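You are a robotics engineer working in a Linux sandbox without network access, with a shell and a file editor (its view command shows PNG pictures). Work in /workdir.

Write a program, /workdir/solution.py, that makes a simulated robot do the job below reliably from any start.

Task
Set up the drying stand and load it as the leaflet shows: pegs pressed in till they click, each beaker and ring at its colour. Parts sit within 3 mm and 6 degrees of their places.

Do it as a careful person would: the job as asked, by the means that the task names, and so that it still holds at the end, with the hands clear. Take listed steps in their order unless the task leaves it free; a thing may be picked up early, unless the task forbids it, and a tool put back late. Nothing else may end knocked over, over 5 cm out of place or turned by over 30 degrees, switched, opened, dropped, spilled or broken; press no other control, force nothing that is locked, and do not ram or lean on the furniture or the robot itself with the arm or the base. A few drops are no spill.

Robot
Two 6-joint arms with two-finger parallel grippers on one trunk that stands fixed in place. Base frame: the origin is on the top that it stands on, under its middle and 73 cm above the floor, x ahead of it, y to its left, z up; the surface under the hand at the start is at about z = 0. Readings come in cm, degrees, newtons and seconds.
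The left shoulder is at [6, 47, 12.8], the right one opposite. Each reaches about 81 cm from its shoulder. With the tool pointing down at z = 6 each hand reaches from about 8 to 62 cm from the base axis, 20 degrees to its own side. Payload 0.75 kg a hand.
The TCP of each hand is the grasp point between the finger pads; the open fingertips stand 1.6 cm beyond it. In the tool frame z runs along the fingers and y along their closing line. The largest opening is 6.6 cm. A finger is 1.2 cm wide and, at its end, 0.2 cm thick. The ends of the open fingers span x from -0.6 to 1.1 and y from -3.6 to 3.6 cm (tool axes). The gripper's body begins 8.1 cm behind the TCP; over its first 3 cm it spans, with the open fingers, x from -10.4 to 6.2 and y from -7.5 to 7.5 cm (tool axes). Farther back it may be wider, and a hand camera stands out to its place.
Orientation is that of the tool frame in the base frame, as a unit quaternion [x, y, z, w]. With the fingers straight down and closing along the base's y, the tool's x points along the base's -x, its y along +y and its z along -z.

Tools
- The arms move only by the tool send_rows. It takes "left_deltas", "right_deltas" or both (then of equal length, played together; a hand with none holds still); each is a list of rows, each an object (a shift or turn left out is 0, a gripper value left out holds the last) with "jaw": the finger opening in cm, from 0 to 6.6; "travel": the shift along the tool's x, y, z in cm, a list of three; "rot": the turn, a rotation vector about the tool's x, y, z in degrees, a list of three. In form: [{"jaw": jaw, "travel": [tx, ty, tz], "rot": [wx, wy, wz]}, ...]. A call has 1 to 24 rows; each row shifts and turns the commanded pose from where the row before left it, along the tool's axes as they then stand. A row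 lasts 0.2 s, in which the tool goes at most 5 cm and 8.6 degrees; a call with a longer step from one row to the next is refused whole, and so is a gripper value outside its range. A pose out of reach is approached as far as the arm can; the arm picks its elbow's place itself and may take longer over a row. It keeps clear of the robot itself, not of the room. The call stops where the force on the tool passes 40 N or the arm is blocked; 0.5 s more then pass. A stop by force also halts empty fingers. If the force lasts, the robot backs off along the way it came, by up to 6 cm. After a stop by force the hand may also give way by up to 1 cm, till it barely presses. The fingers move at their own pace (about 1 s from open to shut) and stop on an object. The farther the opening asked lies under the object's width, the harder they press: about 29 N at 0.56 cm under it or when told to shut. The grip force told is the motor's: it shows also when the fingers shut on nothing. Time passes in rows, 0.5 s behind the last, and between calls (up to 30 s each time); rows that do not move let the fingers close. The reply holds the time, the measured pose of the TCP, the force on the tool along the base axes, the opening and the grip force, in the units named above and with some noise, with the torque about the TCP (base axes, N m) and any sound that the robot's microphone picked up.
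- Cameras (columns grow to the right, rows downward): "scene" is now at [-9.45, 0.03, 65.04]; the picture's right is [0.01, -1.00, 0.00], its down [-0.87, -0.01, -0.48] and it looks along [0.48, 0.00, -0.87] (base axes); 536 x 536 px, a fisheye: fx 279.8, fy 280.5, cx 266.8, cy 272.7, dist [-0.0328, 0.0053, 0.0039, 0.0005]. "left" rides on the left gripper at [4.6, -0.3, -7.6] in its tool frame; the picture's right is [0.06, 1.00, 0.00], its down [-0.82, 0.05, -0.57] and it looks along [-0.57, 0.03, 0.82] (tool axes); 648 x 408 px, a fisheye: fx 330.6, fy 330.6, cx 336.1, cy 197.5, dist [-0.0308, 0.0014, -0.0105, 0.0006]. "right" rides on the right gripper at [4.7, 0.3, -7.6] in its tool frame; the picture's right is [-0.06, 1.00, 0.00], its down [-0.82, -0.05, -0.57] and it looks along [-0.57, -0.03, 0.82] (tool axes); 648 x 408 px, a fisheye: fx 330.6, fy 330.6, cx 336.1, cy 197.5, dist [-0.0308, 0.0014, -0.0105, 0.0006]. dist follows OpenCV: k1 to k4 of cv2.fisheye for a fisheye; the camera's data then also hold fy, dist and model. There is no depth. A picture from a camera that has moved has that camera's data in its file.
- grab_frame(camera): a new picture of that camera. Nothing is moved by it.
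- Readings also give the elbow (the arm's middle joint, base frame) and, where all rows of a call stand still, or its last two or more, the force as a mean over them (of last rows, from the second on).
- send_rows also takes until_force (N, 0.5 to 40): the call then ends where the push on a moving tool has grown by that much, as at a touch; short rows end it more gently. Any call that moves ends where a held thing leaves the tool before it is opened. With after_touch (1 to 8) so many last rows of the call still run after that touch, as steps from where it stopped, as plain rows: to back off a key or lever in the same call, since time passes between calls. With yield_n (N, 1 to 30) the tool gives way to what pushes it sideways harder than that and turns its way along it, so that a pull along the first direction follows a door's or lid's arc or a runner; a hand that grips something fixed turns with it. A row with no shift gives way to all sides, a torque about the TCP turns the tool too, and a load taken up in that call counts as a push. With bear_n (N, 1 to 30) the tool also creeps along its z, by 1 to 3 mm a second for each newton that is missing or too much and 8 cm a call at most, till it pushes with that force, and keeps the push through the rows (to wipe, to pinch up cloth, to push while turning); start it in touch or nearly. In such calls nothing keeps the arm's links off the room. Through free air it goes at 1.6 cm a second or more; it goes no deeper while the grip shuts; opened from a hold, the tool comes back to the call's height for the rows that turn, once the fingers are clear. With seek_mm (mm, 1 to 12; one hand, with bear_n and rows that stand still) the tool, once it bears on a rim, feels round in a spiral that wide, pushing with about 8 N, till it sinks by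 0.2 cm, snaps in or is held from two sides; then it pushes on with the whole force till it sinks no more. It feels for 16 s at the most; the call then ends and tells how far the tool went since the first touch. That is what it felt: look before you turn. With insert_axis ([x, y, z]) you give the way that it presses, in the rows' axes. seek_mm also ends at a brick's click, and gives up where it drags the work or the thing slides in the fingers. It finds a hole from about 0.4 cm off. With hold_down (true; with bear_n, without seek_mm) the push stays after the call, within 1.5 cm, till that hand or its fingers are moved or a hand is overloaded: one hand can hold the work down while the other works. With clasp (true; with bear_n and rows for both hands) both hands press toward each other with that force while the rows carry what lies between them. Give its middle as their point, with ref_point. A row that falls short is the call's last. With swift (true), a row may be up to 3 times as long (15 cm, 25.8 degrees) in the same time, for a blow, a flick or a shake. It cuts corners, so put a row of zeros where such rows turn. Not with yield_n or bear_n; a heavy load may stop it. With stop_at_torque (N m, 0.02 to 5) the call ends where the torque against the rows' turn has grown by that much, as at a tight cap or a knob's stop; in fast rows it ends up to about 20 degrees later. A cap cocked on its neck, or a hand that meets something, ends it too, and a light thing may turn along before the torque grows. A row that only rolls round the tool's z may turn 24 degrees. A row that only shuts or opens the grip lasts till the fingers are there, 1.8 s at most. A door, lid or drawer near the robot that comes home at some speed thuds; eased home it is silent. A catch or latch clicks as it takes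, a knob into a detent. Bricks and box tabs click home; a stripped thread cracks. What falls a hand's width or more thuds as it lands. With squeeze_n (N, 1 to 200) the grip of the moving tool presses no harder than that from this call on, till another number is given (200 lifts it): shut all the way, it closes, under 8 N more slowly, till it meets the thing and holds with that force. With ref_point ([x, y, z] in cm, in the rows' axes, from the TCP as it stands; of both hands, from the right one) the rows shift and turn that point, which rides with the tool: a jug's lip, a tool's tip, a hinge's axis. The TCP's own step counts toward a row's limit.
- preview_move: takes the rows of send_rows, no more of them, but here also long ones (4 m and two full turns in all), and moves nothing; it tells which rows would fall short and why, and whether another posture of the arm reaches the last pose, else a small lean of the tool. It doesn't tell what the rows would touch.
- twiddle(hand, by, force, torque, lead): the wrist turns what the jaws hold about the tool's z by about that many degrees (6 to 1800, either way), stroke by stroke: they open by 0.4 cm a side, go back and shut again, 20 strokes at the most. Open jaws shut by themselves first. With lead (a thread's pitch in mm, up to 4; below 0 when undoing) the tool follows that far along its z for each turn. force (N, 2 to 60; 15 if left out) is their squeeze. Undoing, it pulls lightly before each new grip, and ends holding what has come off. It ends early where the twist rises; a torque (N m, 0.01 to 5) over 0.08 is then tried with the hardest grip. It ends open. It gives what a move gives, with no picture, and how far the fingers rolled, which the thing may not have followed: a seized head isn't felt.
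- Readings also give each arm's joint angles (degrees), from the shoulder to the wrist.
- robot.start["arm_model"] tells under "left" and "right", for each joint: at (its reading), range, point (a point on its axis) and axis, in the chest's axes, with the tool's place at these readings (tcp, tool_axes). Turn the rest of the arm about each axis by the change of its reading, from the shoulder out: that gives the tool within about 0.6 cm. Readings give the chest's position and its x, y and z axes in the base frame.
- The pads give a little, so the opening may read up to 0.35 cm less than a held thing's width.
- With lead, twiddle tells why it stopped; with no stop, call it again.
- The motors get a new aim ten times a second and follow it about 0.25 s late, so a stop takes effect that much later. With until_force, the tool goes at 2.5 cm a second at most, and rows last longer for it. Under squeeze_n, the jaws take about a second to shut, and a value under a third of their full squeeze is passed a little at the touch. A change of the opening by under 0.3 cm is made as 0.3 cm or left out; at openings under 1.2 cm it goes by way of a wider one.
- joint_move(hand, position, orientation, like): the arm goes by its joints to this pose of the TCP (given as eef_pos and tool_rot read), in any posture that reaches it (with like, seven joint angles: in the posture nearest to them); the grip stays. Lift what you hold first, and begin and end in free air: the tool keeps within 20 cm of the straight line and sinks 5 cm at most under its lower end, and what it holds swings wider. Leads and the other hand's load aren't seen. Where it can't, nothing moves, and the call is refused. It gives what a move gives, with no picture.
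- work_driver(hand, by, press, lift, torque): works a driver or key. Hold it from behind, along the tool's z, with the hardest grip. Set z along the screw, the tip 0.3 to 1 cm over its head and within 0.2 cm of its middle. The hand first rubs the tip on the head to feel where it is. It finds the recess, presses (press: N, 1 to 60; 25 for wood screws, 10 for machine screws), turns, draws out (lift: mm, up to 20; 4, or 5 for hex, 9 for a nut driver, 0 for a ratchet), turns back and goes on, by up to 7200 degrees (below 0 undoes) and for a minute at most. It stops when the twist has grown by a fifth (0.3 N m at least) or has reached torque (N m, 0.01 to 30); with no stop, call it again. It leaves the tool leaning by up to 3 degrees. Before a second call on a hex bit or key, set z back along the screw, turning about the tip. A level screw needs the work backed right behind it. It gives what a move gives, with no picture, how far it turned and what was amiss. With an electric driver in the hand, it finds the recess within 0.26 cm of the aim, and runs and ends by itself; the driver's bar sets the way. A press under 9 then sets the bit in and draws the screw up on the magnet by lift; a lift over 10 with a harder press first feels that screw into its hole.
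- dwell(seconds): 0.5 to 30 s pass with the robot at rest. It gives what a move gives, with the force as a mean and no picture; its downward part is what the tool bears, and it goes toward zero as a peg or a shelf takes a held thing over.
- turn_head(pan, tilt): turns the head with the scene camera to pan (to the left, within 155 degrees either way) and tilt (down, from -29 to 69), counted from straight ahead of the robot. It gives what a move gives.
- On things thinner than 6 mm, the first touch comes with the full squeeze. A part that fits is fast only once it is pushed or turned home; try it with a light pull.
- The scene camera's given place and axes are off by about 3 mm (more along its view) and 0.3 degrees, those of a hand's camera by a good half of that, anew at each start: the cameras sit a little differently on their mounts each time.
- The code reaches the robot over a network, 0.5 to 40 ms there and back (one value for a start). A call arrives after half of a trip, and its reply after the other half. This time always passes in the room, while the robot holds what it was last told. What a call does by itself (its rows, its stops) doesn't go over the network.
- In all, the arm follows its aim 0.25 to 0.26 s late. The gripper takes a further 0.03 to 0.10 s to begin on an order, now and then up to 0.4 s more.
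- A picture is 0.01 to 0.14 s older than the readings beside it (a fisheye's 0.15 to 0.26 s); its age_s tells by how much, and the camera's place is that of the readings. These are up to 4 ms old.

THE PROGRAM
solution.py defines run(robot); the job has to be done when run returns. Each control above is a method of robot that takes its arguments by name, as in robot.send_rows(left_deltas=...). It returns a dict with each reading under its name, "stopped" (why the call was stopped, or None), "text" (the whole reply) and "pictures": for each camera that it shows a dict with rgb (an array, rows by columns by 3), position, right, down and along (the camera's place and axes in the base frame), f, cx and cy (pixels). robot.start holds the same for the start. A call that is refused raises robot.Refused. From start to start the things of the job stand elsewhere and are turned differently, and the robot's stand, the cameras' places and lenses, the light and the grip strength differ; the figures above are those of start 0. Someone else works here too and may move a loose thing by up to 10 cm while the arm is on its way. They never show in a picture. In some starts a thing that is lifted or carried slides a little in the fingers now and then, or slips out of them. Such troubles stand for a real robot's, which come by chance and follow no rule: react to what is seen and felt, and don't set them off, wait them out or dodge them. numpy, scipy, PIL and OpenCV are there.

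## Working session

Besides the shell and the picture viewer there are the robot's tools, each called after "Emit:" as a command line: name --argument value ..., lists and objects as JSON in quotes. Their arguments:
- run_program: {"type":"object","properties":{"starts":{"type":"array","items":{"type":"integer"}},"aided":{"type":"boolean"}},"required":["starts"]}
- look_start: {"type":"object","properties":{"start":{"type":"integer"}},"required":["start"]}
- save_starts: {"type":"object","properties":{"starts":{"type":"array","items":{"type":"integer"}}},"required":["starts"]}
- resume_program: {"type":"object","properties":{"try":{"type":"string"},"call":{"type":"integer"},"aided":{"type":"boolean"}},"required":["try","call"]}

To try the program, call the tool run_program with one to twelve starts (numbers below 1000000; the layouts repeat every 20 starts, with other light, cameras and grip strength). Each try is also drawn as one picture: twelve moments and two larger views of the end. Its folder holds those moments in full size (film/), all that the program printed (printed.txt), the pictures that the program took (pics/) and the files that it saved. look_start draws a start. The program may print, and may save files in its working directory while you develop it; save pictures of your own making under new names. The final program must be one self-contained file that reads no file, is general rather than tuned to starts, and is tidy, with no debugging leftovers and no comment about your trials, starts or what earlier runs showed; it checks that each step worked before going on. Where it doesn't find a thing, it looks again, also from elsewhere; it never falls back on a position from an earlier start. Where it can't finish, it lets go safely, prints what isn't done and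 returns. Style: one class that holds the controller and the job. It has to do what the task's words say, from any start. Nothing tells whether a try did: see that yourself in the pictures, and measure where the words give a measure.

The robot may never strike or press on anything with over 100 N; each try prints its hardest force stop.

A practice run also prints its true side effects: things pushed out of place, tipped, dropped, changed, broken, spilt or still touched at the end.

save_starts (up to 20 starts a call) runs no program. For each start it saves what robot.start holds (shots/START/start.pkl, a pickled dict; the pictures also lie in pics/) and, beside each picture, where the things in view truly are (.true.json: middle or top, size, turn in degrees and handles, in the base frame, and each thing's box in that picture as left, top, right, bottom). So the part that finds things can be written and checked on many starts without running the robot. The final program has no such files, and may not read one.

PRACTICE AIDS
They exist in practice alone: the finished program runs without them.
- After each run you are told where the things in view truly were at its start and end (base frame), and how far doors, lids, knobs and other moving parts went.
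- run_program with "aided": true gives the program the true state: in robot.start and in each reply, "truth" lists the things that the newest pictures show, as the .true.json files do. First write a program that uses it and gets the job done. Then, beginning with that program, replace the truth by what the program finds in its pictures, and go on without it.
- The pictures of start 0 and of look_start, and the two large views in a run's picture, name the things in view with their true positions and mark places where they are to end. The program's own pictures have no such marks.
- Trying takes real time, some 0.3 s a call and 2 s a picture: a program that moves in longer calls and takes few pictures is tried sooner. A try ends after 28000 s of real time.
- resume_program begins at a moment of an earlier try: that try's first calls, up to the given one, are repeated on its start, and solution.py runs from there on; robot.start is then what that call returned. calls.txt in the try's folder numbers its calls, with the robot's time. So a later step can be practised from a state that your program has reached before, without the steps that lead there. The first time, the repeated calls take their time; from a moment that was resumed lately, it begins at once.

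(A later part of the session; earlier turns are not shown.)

```bash
cd /workdir && ls && wc -l src/*.py && cat build.sh && cat src/a_head.py
```

```text
__pycache__
an.py
base_lib.py
build.sh
cmdlog.py
crop.py
devlog.py
dv.py
ed.py
exp2.py
exp_a.py
exp_full.py
fake.py
kin.py
mont.py
pics
reach.py
refit.py
runs
shape.py
shots
showfit.py
solution.py
src
src_v1
start0
t1.py
t10.py
t11.py
t12.py
t13.py
t14.py
t15.py
t16.py
t17.py
t18.py
t19.py
t2.py
t20.py
t21.py
t22.py
t23.py
t24.py
t25.py
t26.py
t3.py
t4.py
t5.py
t6.py
t7.py
t8.py
t9.py
v
  509 src/a_head.py
  425 src/b_ctl.py
   51 src/z_dev.py
  985 total
#!/bin/bash
# build.sh final | build.sh dev [experiment file]
cd /workdir
if [ "$1" = final ]; then cat src/[a-y]_*.py src/zz_run.py > solution.py; else cat src/[a-y]_*.py src/z_dev.py ${2:-exp_full.py} > solution.py; fi
python3 -m py_compile solution.py && wc -l solution.py
"""Sets up the drying stand and loads it as its leaflet shows.

Lengths are in cm, poses are 4 x 4 matrices, angles in radians unless named as degrees.
The scene camera finds things roughly. Each arm is then calibrated on pictures of the empty
stand, and its hand camera measures every part before the grasp, in the fingers and in its place.
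"""
from types import SimpleNamespace

import cv2
import numpy as np
from scipy.spatial.transform import Rotation

HANDS = ('left', 'right')
UP = np.array([0.0, 0.0, 1.0])

# The stand, in its own frame: x runs toward the brush cup, y to the left of that.
SLAB_TOP = 2.0
COLUMNS = {'pink': -10.2, 'yellow': -2.6, 'blue': 5.0}
LONG_ROW, SHORT_ROW = 3.2, -3.8
CUP = (11.23, -0.09)

# The peg tray's sockets, in its own frame: three long pegs, three short pegs and the brush.
SOCKETS = [(x, y, 2.2) for y in (6.0, 0.0) for x in (-6.5, 0.0, 6.5)] + [(0.0, -7.0, 0.7)]

# The parts are solids of revolution: (radius, height over the seat) along the outline.
PIN = [(0.3, -1.3), (0.41, -1.19), (0.41, 0.0)]
PROFILES = {
    'long peg': PIN + [(1.9, 0.0), (1.9, 0.12), (0.6, 1.75), (0.6, 6.27), (0.45, 6.58)],
    'short peg': PIN + [(1.45, 0.0), (1.45, 0.12), (0.6, 1.25), (0.6, 3.9), (0.45, 4.2)],
    'beaker': [(2.61, 0.0), (2.16, 7.68), (2.05, 7.8)],
    'ring': [(2.19, 0.0), (2.19, 1.6)],
    'brush': [(0.6, 0.0), (0.6, 7.2), (0.3, 7.9), (1.05, 8.3), (1.05, 12.2)],
}
RING_BORE = 1.81

# Typical colours (RGB). Only ratios are used, so the light's strength doesn't matter.
COLOURS = {
    'table': (176, 176, 155), 'stone': (120, 138, 154), 'hole': (35, 40, 45), 'tray': (157, 175, 187),
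    'white': (182, 200, 210), 'teal': (52, 115, 122), 'green': (55, 146, 88), 'pink': (180, 120, 150),
    'yellow': (170, 165, 52), 'blue': (43, 88, 170), 'plain': None,
}
TONES = list(COLOURS)
LOG_COLOURS = np.log([rgb or (1, 1, 1) for rgb in COLOURS.values()])
PLAIN = TONES.index('plain')

# A finger by cross-sections: (z, least x, greatest x, inner face, outer face); y counts from the pad.
FINGER = np.array([(1.55, -0.25, 0.85, 0.0, 0.2), (0.0, -0.55, 1.15, 0.0, 1.0), (-3.5, -1.4, 2.45, 0.3, 2.5),
                   (-5.5, -1.9, 3.2, 0.5, 2.8), (-7.5, -1.9, 3.2, 0.5, 2.8)])

PAD = np.array([0.3, 0.0, 0.0])  # the middle of the pads, in the tool frame
CAMERA = np.array([4.6, 0.0, -7.6])
FULL_OPENING = 6.6

# How each kind is handled. height: of the grasp over the seat. depth: of that point along the fingers.
# width: there. opening: to come and go with. squeeze: N. tilts: of the fingers against the part's axis,
# in degrees, the liked one first. entry: how high over its place the part meets the peg, hole or cup.
GRASPS = {
    'long peg': SimpleNamespace(height=4.3, depth=0.2, width=1.2, opening=3.6, squeeze=200, entry=1.4,
                                tilts=(10, 0, 20, 30, 40, 50)),
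    'short peg': SimpleNamespace(height=2.8, depth=0.2, width=1.2, opening=3.6, squeeze=200, entry=1.4,
                                 tilts=(10, 0, 20, 30, 40, 50)),
    'beaker': SimpleNamespace(height=6.5, depth=0.8, width=4.5, opening=6.2, squeeze=12, entry=6.5,
                              tilts=(10, 0, 20, 30, 40, 50)),
    'ring': SimpleNamespace(height=1.1, depth=0.9, width=4.5, opening=5.8, squeeze=8, entry=4.1,
                            tilts=(10, 0, 20, 30, 40)),
    'brush': SimpleNamespace(height=5.6, depth=0.3, width=1.16, opening=3.6, squeeze=200, entry=3.4,
                             tilts=(45, 40, 50, 55)),
}

# Views for calibrating: place along the stand, distance, swing about the upright and tilt (degrees).
CALIBRATION_VIEWS = [(0, 26, 0, 10), (-3, 22, 45, 0), (-2, 21, 90, 20), (-6, 19, 30, 30), (2, 24, 0, 40),
                     (3, 20, -45, 20), (-3, 22, -90, 0), (-5, 18, -30, 0)]

# Doubt about a pose before it is fitted to a picture: shifts and turns in the thing's own axes.
ON_LEVEL = (1.0, 1.0, 0.03, 0.002, 0.002, 0.1)
NEAR_LEVEL = (0.4, 0.4, 0.15, 0.006, 0.006, 0.02)
IN_HAND = (0.2, 0.2, 0.15, 0.04, 0.04, 0.001)
NO_FIT = SimpleNamespace(pose=None, share=0.0, count=0)

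# Friction lets each joint rest this far to either side of its command.
PLAY = np.radians([0.2, 0.7, 0.25, 0.2, 0.2, 0.25])

# Spread of an arm's errors: joint offsets, joint sag, camera mount (shift, turn), base (shift, turn).
ERROR_SPREAD = np.r_[np.radians([3, 3, 3, 4, 3, 4]), np.radians([0.01, 1, 1, 1, 1, 0.01]) / 50,
                     [0.2] * 3, np.radians([0.2] * 3), [0.4] * 3, np.radians([0.4, 0.4, 0.01])]


# ---------------------------------------------------------------- poses

def pose(shift=(0, 0, 0), turn=(0, 0, 0)):
    """Pose, or a batch of poses, from shifts and rotation vectors."""
    shift, turn = np.broadcast_arrays(np.asarray(shift, float), np.asarray(turn, float))
    T = np.zeros(shift.shape[:-1] + (4, 4))
    T[..., :3, :3] = Rotation.from_rotvec(turn.reshape(-1, 3).copy()).as_matrix().reshape(shift.shape + (3,))
    T[..., :3, 3], T[..., 3, 3] = shift, 1
    return T


def twist(T):
    """Shift and rotation vector of a pose, or of a batch of poses."""
    turn = Rotation.from_matrix(T[..., :3, :3].reshape(-1, 3, 3)).as_rotvec()
    return np.concatenate([T[..., :3, 3], turn.reshape(T.shape[:-2] + (3,))], -1)


def carry(T, points):
    """Points of a frame, in the frame that its pose T is given in."""
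    return points @ np.swapaxes(T[..., :3, :3], -1, -2) + T[..., None, :3, 3]


def unit(v):
    return v / np.maximum(np.linalg.norm(v, axis=-1, keepdims=True), 1e-9)


def pose_grid(centre, radius, step, yaws=(0.0,)):
    """Upright poses round a point, at each of the headings."""
    offsets = np.arange(-(radius // step), radius // step + 1) * step
    x, y, yaw = (a.ravel() for a in np.meshgrid(offsets, offsets, yaws))
    inside = np.hypot(x, y) <= radius
    return pose(np.c_[x, y, 0 * x][inside] + centre, np.outer(yaw[inside], UP))


def leaning(degrees):
    """Poses of a tool that points down and leans toward +x, its camera trailing."""
    return pose(turn=np.multiply.outer(np.pi - np.radians(degrees), (0, 1, 0)))


def heading(T):
    return np.arctan2(T[1, 0], T[0, 0])


def raised(T, height):
    return pose(height * UP) @ T


def lean(T):
    """Angle of a pose's z axis from the upright, in degrees."""
    return np.degrees(np.arccos(np.clip(T[2, 2], -1, 1)))


def apart(A, B):
    return np.linalg.norm(A[:3, 3] - B[:3, 3])


# ---------------------------------------------------------------- the arm's chain

def chain(arm, q):
    """Tool pose, joint points and joint axes of the nominal arm, for one set of angles or many."""
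    joints = pose(turn=(q - arm.rest)[..., None] * arm.axes)
    joints[..., :3, 3] = arm.points - (joints[..., :3, :3] @ arm.points[..., None])[..., 0]
    for i in range(1, 6):
        joints[..., i, :, :] = joints[..., i - 1, :, :] @ joints[..., i, :, :]
    points = (joints[..., :3, :3] @ arm.points[..., None])[..., 0] + joints[..., :3, 3]
    return joints[..., 5, :, :] @ arm.rest_tool, points, (joints[..., :3, :3] @ arm.axes[..., None])[..., 0]


def true_chain(arm, q, errors=None):
    """As chain, but for the arm as it truly stands at the readings q."""
    errors = arm.errors if errors is None else errors
    tool, points, axes = chain(arm, q)
    load = (tool[..., :3, 3] - 10 * tool[..., :3, 2])[..., None, :]
    levers = (np.cross(load - points, -UP) * axes).sum(-1)
    tool, points, axes = chain(arm, q + errors[..., :6] + errors[..., 6:12] * levers)
    base = pose(arm.points[0] + errors[..., 18:21], errors[..., 21:24]) @ pose(-arm.points[0])
    return base @ tool, carry(base, points), axes @ np.swapaxes(base[..., :3, :3], -1, -2)


def jacobian(point, points, axes):
    """Shift of a point that rides with the tool, and the tool's turn, per joint."""
    return np.swapaxes(np.concatenate([np.cross(axes, point[..., None, :] - points), axes], -1), -1, -2)


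def solve_joints(arm, goals, model=true_chain, seed=None):
    """Joint readings that bring the tool to the goal poses, and whether each is reached."""
    if seed is None:
        away = goals[..., :3, 3] - 20 * goals[..., :3, 2] - arm.points[0]
        q = np.broadcast_to(np.radians([0, 20, 80, 0, 80, 0]), goals.shape[:-2] + (6,)).copy()
        q[..., 0] = np.arctan2(away[..., 1], away[..., 0]) * arm.axes[0, 2]
        roll = np.swapaxes(chain(arm, q)[0], -1, -2)[..., :3, :3] @ goals[..., :3, :3]
        q[..., 5] = np.arctan2(roll[..., 1, 0] - roll[..., 0, 1], roll[..., 0, 0] + roll[..., 1, 1]) * arm.roll_sense
    else:
        q = np.broadcast_to(seed, goals.shape[:-2] + (6,)).copy()
    for _ in range(15):
        tool, points, axes = model(arm, q)
        miss = twist(goals @ np.linalg.inv(tool))
        miss[..., :3] = goals[..., :3, 3] - tool[..., :3, 3]
        reached = np.abs(miss * [1, 1, 1, 20, 20, 20]).max(-1) < 0.003
        if reached.all():
            break
        step = np.linalg.solve(jacobian(tool[..., :3, 3], points, axes), miss[..., None])[..., 0]
        q += step / np.maximum(1, np.abs(step).max(-1, keepdims=True) / 0.35)
        q[..., 2], q[..., 4] = np.maximum(q[..., 2], np.radians(16)), np.maximum(q[..., 4], np.radians(3))
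    return q, reached


# ---------------------------------------------------------------- models of the things

def circle(radius, z, x=0.0, y=0.0, count=36):
    a = np.arange(count) * 2 * np.pi / count
    return np.c_[x + radius * np.cos(a), y + radius * np.sin(a), np.full(count, z)]


def box(xs, ys, zs):
    return np.array([(x, y, z) for x in xs for y in ys for z in zs], float)


def probes(tone, points, sign=1, normals=0.0):
    """Rows of point, normal, tone and sign: where a tone is to be seen (1) or not to be seen (-1)."""
    return np.c_[points, points * 0 + normals, np.tile([TONES.index(tone), sign], (len(points), 1))]


def lattice(xs, ys, z):
    return box(xs, ys, [z])


def make_thing(name, pieces, probe_sets, decks=(), **more):
    """pieces: convex bodies (tone, points), lowest first. decks: level boxes that parts can rest on."""
    return SimpleNamespace(name=name, pieces=[(TONES.index(tone), points) for tone, points in pieces], pose=None,
                           probes=np.vstack(probe_sets), decks=decks, **{'kind': name, **more})


def make_stand():
    slab = box((-14.5, 14.5), (-7, 7), (0, SLAB_TOP))
    pieces = [('plain', slab), ('stone', slab[slab[:, 2] > 0])]
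    probe_sets, along = [], np.linspace(SHORT_ROW + 1.2, LONG_ROW - 1.2, 5)
    for colour, x in COLUMNS.items():
        pieces.append((colour, box((x - 0.6, x + 0.6), (SHORT_ROW + 0.48, LONG_ROW - 0.46), [SLAB_TOP])))
        pieces += [('hole', circle(0.485, SLAB_TOP, x, y)) for y in (LONG_ROW, SHORT_ROW)]
        probe_sets += [probes(colour, lattice([x], along, SLAB_TOP)),
                       probes(colour, lattice([x - 1.8, x + 1.8], along[::2], SLAB_TOP), -1)]
    pieces.append(('plain', np.vstack([circle(1.05, z, *CUP) for z in (SLAB_TOP, 5.4)])))
    return make_thing('stand', pieces, probe_sets, [slab])


def make_peg_tray():
    floor, block = box((-10.5, 10.5), (-10.5, 10.5), (0, 0.7)), box((-9.2, 9.2), (-2.7, 8.7), (0, 2.2))
    edge = np.linspace(-9, 9, 7)
    rim = [np.vstack([lattice(edge, [-d, d], 1.0), lattice([-d, d], edge, 1.0)]) for d in (9.7, 11.5)]
    probe_sets = [probes('teal', rim[0]), probes('teal', rim[1], -1),
                  probes('teal', box((-6.5, 0, 6.5), (0, 6), (2.6, 3.6)), -1),
                  probes('green', box([0], [-7], (5, 6, 7, 8)))]
    return make_thing('peg tray', [('teal', box((-10.5, 10.5), (-10.5, 10.5), (0, 1.4))), ('teal', block)],
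                      probe_sets, [floor, block])


def make_beaker_tray():
    floor = box((-11.5, 11.5), (-9.5, 9.5), (0, 0.7))
    return make_thing('beaker tray', [('tray', box((-11.5, 11.5), (-9.5, 9.5), (0, 1.5)))], [np.zeros((0, 8))], [floor])


def make_part(kind, tone):
    profile = np.array(PROFILES[kind])
    pieces, probe_sets = [], []
    for (r0, z0), (r1, z1) in zip(profile, profile[1:]):
        if z1 == z0:
            continue
        plain = z1 <= 0 or (kind == 'brush' and z1 > 8)
        pieces.append(('plain' if plain else tone, np.vstack([circle(r0, z0), circle(r1, z1)])))
        for t in [] if plain else np.linspace(0, 1, int((z1 - z0) / 1.3) + 3)[1:-1]:
            r, z = r0 + t * (r1 - r0), z0 + t * (z1 - z0)
            probe_sets += [probes(tone, circle(max(r - 0.3, 0.1), z, count=int(2 + 4 * r))),
                           probes(tone, circle(r + 0.6, z, count=12), -1, circle(1, 0, count=12))]
    radius, top = profile[-1]
    if kind == 'ring':
        probe_sets += [probes(tone, circle(0.6, 0.8, count=6), -1), probes(tone, circle(radius + 0.8, 0.8, count=12), -1)]
    else:
        for r, z, side in ((radius, top, 1), (profile[:, 0].max(), 0, -1)):
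            outward = unit(circle(1, side, count=12))
            probe_sets.append(probes(tone, circle(r, z, count=12) + 0.7 * outward, -1, outward))
    name = kind if tone in ('white', 'green') else f'{tone} {kind}'
    return make_thing(name, pieces, probe_sets, kind=kind, profile=profile, grasp=GRASPS[kind], place=None)


def finger_sections(opening, heights):
    """Corners of the two fingers' cross-sections at the given z: finger, section, corner, coordinate."""
    x0, x1, inner, outer = (np.interp(heights, FINGER[::-1, 0], column) for column in FINGER[::-1, 1:].T)
    corners = [(x0, inner), (x1, inner), (x1 - 0.3 * (outer - inner), outer), (x0, outer)]
    return np.array([np.stack([np.c_[x, side * (opening / 2 + y), heights] for x, y in corners], 1) for side in (-1, 1)])


def gripper_points(opening):
    """Points all over the hand, in the tool frame, for telling how clear it stays of things."""
    corners = finger_sections(opening, np.linspace(1.55, -7.5, 16))
    sides = (corners + np.roll(corners, 1, 2)) / 2
    rail = box(np.linspace(-1.3, 2.7, 4), np.linspace(-7.5, 7.5, 13), (-7.6, -10))
    camera = box((3.6, 4.8, 6.2), (-1.1, 0, 1.1), (-7.3, -9.4))
    bracket = box(np.linspace(-11, -2.5, 7), np.linspace(-2.4, 2.4, 4), (-9.2, -13.7))
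    wrist = [circle(4.2, z, count=14) for z in (-11.5, -14, -17, -21)]
    return np.vstack([corners.reshape(-1, 3), sides.reshape(-1, 3), rail, camera, bracket, *wrist])


def body_points(part):
    """Points all over a part, in its own frame."""
    heights = np.arange(part.profile[0, 1], part.profile[-1, 1], 1.0)
    between = np.c_[np.interp(heights, part.profile[:, 1], part.profile[:, 0]), heights]
    return np.vstack([circle(r, z, count=12) for r, z in np.vstack([part.profile, between])])


def columns(part):
    """Upright cylinders (x, y, radius, top) that cover a part as it stands or lies."""
    rims = carry(part.pose, body_points(part)).reshape(-1, 12, 3)
    rims = rims[:len(part.profile)] if abs(part.pose[2, 2]) > 0.98 else rims
    middles = rims.mean(1)
    return np.c_[middles[:, :2], np.linalg.norm(rims[:, 0] - middles, axis=1), rims[..., 2].max(1)]


def deck_gap(T, deck, points):
    """How far points lie beside a level box of the thing at pose T; below 0 inside."""
    local = carry(np.linalg.inv(T), points)[..., :2]
    return np.maximum(deck[:, :2].min(0) - local, local - deck[:, :2].max(0)).max(-1)


# ---------------------------------------------------------------- pictures

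def project(view, points):
    """Pixels of points of the base frame, through the view's fisheye."""
    local = (points - view.pose[:3, 3]) @ view.pose[:3, :3]
    off_axis = np.hypot(local[..., 0], local[..., 1])
    angle = np.arctan2(off_axis, local[..., 2])
    bent = angle * np.polyval(np.r_[view.dist[::-1], 1], np.minimum(angle, 1.2) ** 2)
    return view.centre + view.focal * local[..., :2] * (bent / np.maximum(off_axis, 1e-9))[..., None]


def pixel(image, uv, outside=0):
    """Values of an image at pixels."""
    u, v = np.rint(uv[..., 0]).astype(int), np.rint(uv[..., 1]).astype(int)
    inside = (u >= 0) & (v >= 0) & (u < image.shape[1]) & (v < image.shape[0])
    return np.where(inside, image[v * inside, u * inside], outside)


def outline(view, points):
    """Points along the outline of a convex body, about five pixels apart, with pixels and outward normals."""
    rays = unit(points - view.pose[:3, 3])
    middle = unit(rays.mean(0))
    across = unit(np.cross(view.pose[:3, 1], middle))
    flat = rays @ np.c_[across, np.cross(middle, across)] / np.maximum(rays @ middle, 1e-3)[:, None]
    corners = cv2.convexHull((flat * 1000).astype(np.float32), returnPoints=False)[:, 0]
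    corners = np.r_[corners, corners[0]]
    way = np.r_[0, np.cumsum(np.linalg.norm(np.diff(rays[corners], axis=0), axis=1))] * view.focal[0]
    count = max(12, int(way[-1] / 5))
    at = (np.arange(count)[:, None] + [0.5, 0.4, 0.6]) * way[-1] / count
    spots = np.stack([np.interp(at, way, column) for column in points[corners].T], -1)
    uv = project(view, spots)
    tangent = unit(uv[:, 2] - uv[:, 1])
    return spots[:, 0], uv[:, 0], np.c_[tangent[:, 1], -tangent[:, 0]]


def fill(image, uv, value):
    cv2.fillPoly(image, [np.rint(uv * 8).astype(np.int32)], value, shift=3)
    return image


def paint(view, thing, T, tones):
    """Paints a thing's tones into an image; returns its outlines as (tone, points, pixels, normals)."""
    behind = tones.copy()
    lines = [(tone, *outline(view, carry(T, points))) for tone, points in thing.pieces]
    for tone, _, uv, _ in lines:
        fill(tones, uv, tone)
    if thing.kind == 'ring':
        rims = [outline(view, carry(T, circle(RING_BORE, z))) for z in thing.profile[:, 1]]
        bore = np.logical_and(*(fill(np.zeros_like(tones), uv, 1) for _, uv, _ in rims))
        tones[bore] = behind[bore]
        lines += [(lines[0][0], points, uv, -normals) for points, uv, normals in rims]
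    return lines


def find_edges(image, uv, normals, contrast, reach):
    """Offset along each normal of the best edge of the expected contrast, and its strength (1: as expected)."""
    steps = np.arange(-reach - 2, reach + 2.01, 0.5)
    lines = uv[:, None] + steps[:, None] * normals[:, None]
    profile = sum(cv2.remap(image, (lines + side * normals[:, None, ::-1] * [-1, 1]).astype(np.float32), None,
                            cv2.INTER_LINEAR, borderMode=cv2.BORDER_REPLICATE) for side in (-1, 0, 1)) / 3
    level = (profile / (profile.mean(1, keepdims=True) + 8) * contrast[:, None]).sum(2)
    drop = (level[:, :-6] + level[:, 1:-5] + level[:, 2:-4] - level[:, 4:-2] - level[:, 5:-1] - level[:, 6:]) / 3
    steps = steps[3:-3]
    best = np.argmax((drop * np.exp(-0.5 * (steps / (reach + 1)) ** 2))[:, 1:-1], 1) + 1
    before, peak, after = (drop[np.arange(len(best)), best + k] for k in (-1, 0, 1))
    fraction = np.clip(0.5 * (before - after) / np.minimum(before - 2 * peak + after, -1e-6), -1, 1)
    return steps[best] + 0.5 * fraction, peak


def visible_outline(view, thing, T, backdrop, hidden):
    """The thing's edges that can be seen: points, pixels, normals and the colour contrast across each."""
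    tones = backdrop.copy()
    lines = paint(view, thing, T, tones)
    own = np.concatenate([np.full(len(points), tone) for tone, points, _, _ in lines])
    points, uv, normals = (np.vstack([line[k] for line in lines]) for k in (1, 2, 3))
    inner, outer = (pixel(tones, uv + side * 1.6 * normals, PLAIN) for side in (-1, 1))
    change = LOG_COLOURS[inner] - LOG_COLOURS[outer]
    weights = change - 0.8 * change.mean(1, keepdims=True)
    size = (weights * change).sum(1)
    keep = (inner == own) & (inner != PLAIN) & (outer != PLAIN) & (size > 0.02) & ~pixel(hidden, uv, True)
    return points[keep], uv[keep], normals[keep], weights[keep] / size[keep, None]


def fit_pose(view, thing, start, spread, backdrop, hidden, reaches):
    """Moves a thing's model onto the picture's edges; spread is the start's doubt in the thing's own axes.

    Gives the pose, the share of the outline that lies on edges, the count of those points and the
    information that the picture holds on the pose."""
    T, prior = start, np.diag(1 / np.square(spread))
    fit = SimpleNamespace(pose=start, share=0.0, count=0, information=np.zeros((6, 6)))
    for reach in reaches:
        points, uv, normals, contrast = visible_outline(view, thing, T, backdrop, hidden)
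        if len(points) < 8:
            break
        offsets, strength = find_edges(view.image, uv, normals, contrast, reach)
        nudges = T @ pose(1e-3 * np.eye(6, 3), 1e-3 * np.eye(6, 3, -3)) @ np.linalg.inv(T)
        J = ((project(view, carry(nudges, points)) - uv) * normals).sum(-1).T / 1e-3
        strayed, step = twist(np.linalg.inv(start) @ T), np.zeros(6)
        for scale in np.geomspace(reach, max(0.6, reach / 5), 5):
            weights = np.clip(strength / 0.3 - 0.3, 0, 1) / (1 + ((offsets - J @ step) / scale) ** 2) / 1.5 ** 2
            information = J.T @ (J * weights[:, None])
            step = np.linalg.solve(information + prior, J.T @ (weights * offsets) - prior @ strayed)
        T = T @ pose(step[:3], step[3:])
        good = (np.abs(offsets - J @ step) < 1.5) & (strength > 0.15)
        fit = SimpleNamespace(pose=T, share=good.mean(), count=int(good.sum()), information=information)
    return fit


def tone_map(view, tone):
    """How well each pixel's colour matches a tone, from 0 to 1."""
    if tone not in view.maps:
        logs = np.log(cv2.GaussianBlur(view.image, (0, 0), 0.7) + 10)
        hue, wanted = ((c[..., 0] - c[..., 1] + 0.1) + 1j * (c[..., 1] - c[..., 2] + 0.03)
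                       for c in (logs, np.log(np.exp(LOG_COLOURS[tone]) + 10)))
        if TONES[tone] == 'white':
            blue = np.clip(view.image[::4, ::4, 2], 0, 255).astype(np.uint8)
            around = cv2.resize(cv2.medianBlur(blue, 11 if view.camera == 'scene' else 41), logs.shape[1::-1])
            match = (logs[..., 2] - np.log(around + 10.0)) / 0.15, 2.5 - np.abs(hue) / 0.14
        else:
            match = np.abs(hue / wanted) / 0.25 - 1, 2.5 - np.abs(np.angle(hue / wanted)) / 0.22
        view.maps[tone] = np.clip(match[0], 0, 1) * np.clip(match[1], 0, 1)
    return view.maps[tone]


def score_poses(view, rows, poses, hidden):
    """Share of the probes that see their tone where it belongs, less the share that see it elsewhere."""
    points = carry(poses, rows[:, :3])
    uv = project(view, points)
    facing = (unit(points - view.pose[:3, 3]) * (rows[:, 3:6] @ np.swapaxes(poses[:, :3, :3], 1, 2))).sum(-1)
    weights = np.clip(1.5 - np.abs(facing) / 0.3, 0, 1)
    seen = np.zeros(weights.shape)
    for tone in np.unique(rows[:, 6]).astype(int):
        seen[:, rows[:, 6] == tone] = pixel(tone_map(view, tone), uv[:, rows[:, 6] == tone])
    seen = np.where(pixel(hidden, uv, True), 0.25, seen)
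    return sum(sign * (seen * weights)[:, rows[:, 7] == sign].sum(1)
               / np.maximum(weights[:, rows[:, 7] == sign].sum(1), 1e-6) for sign in (1, -1))


def best_poses(view, thing, poses, hidden, count=1):
    """The poses at which a thing's colours match the picture best, no two alike, with their scores."""
    inside = thing.probes[thing.probes[:, 7] > 0]
    rough = score_poses(view, inside[::max(1, len(inside) // 8)], poses, hidden)
    poses = poses[np.argsort(-rough)[:6000]]
    scores, found = score_poses(view, thing.probes, poses, hidden), []
    while len(found) < count and scores.max() > -1:
        best = np.argmax(scores)
        found.append((poses[best], scores[best]))
        scores[np.linalg.norm(poses[:, :3] - poses[best, :3], axis=(1, 2)) < 1.2] = -1
    return found


# ---------------------------------------------------------------- calibration

def make_arm(model, chest):
    """The six turning joints of an arm, from the robot's own description."""
    used = [i for i, axis in enumerate(model['axis']) if any(axis)]
    rest, limits, points, axes = (np.array(model[key], float)[used] for key in ('at', 'range', 'point', 'axis'))
    tool = pose(np.add(model['tcp'], chest), Rotation.from_matrix(np.transpose(model['tool_axes'])).as_rotvec())
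    return SimpleNamespace(used=used, rest=np.radians(rest), limits=np.radians(limits), points=points + chest,
                           axes=unit(axes), rest_tool=tool, roll_sense=np.sign(axes[5] @ tool[:3, 2]),
                           errors=np.zeros(len(ERROR_SPREAD)))


def true_pose(arm, q, read, errors=None):
    """Where something that rides with the tool truly is, if it is read at that pose."""
    return true_chain(arm, q, errors)[0] @ np.linalg.inv(chain(arm, q)[0]) @ read


def true_camera(arm, q, read, errors=None):
    errors = arm.errors if errors is None else errors
    return true_pose(arm, q, read, errors) @ pose(errors[..., 12:15], errors[..., 15:18])


def calibrate(arms, sightings, stand_pose):
    """Finds the arms' errors, and the stand's pose, that explain where the hand cameras saw the stand.

    Gives the stand's pose and how badly each sighting still disagrees, in standard deviations."""
    size = len(ERROR_SPREAD)
    spread = np.r_[ERROR_SPREAD, ERROR_SPREAD, 0.8, 0.8, np.radians(1)]
    x, jitter = np.zeros(len(spread)), np.diag(np.square([0.02] * 3 + [0.0006] * 3))
    for trust in (1e9, 1e9, 100, 30, 16, 16):
        normal, gradient, misfits = np.diag(spread ** -2.0), -x / spread ** 2, []
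        for seen in sightings:
            mine = np.r_[np.arange(size) + size * HANDS.index(seen.hand), -3, -2, -1]
            trials = x[mine] + 1e-5 * np.eye(len(mine) + 1, len(mine), -1)
            stands = stand_pose @ pose(trials[:, -3:] * [1, 1, 0], np.outer(trials[:, -1], UP))
            cameras = true_camera(arms[seen.hand], seen.q, seen.read, trials[:, :size])
            miss = twist(np.linalg.inv(seen.stand) @ np.linalg.inv(cameras) @ stands)
            weight = np.linalg.inv(np.linalg.inv(seen.information + np.eye(6)) + jitter)
            misfits.append(np.sqrt(miss[0] @ weight @ miss[0]))
            weight /= 1 + misfits[-1] ** 2 / trust
            J = (miss[1:] - miss[0]).T / 1e-5
            normal[np.ix_(mine, mine)] += J.T @ weight @ J
            gradient[mine] -= J.T @ weight @ miss[0]
        x += np.linalg.solve(normal, gradient)
    for i, hand in enumerate(HANDS):
        arms[hand].errors = x[size * i:size * (i + 1)]
    return stand_pose @ pose(x[-3:] * [1, 1, 0], x[-1] * UP), misfits
```

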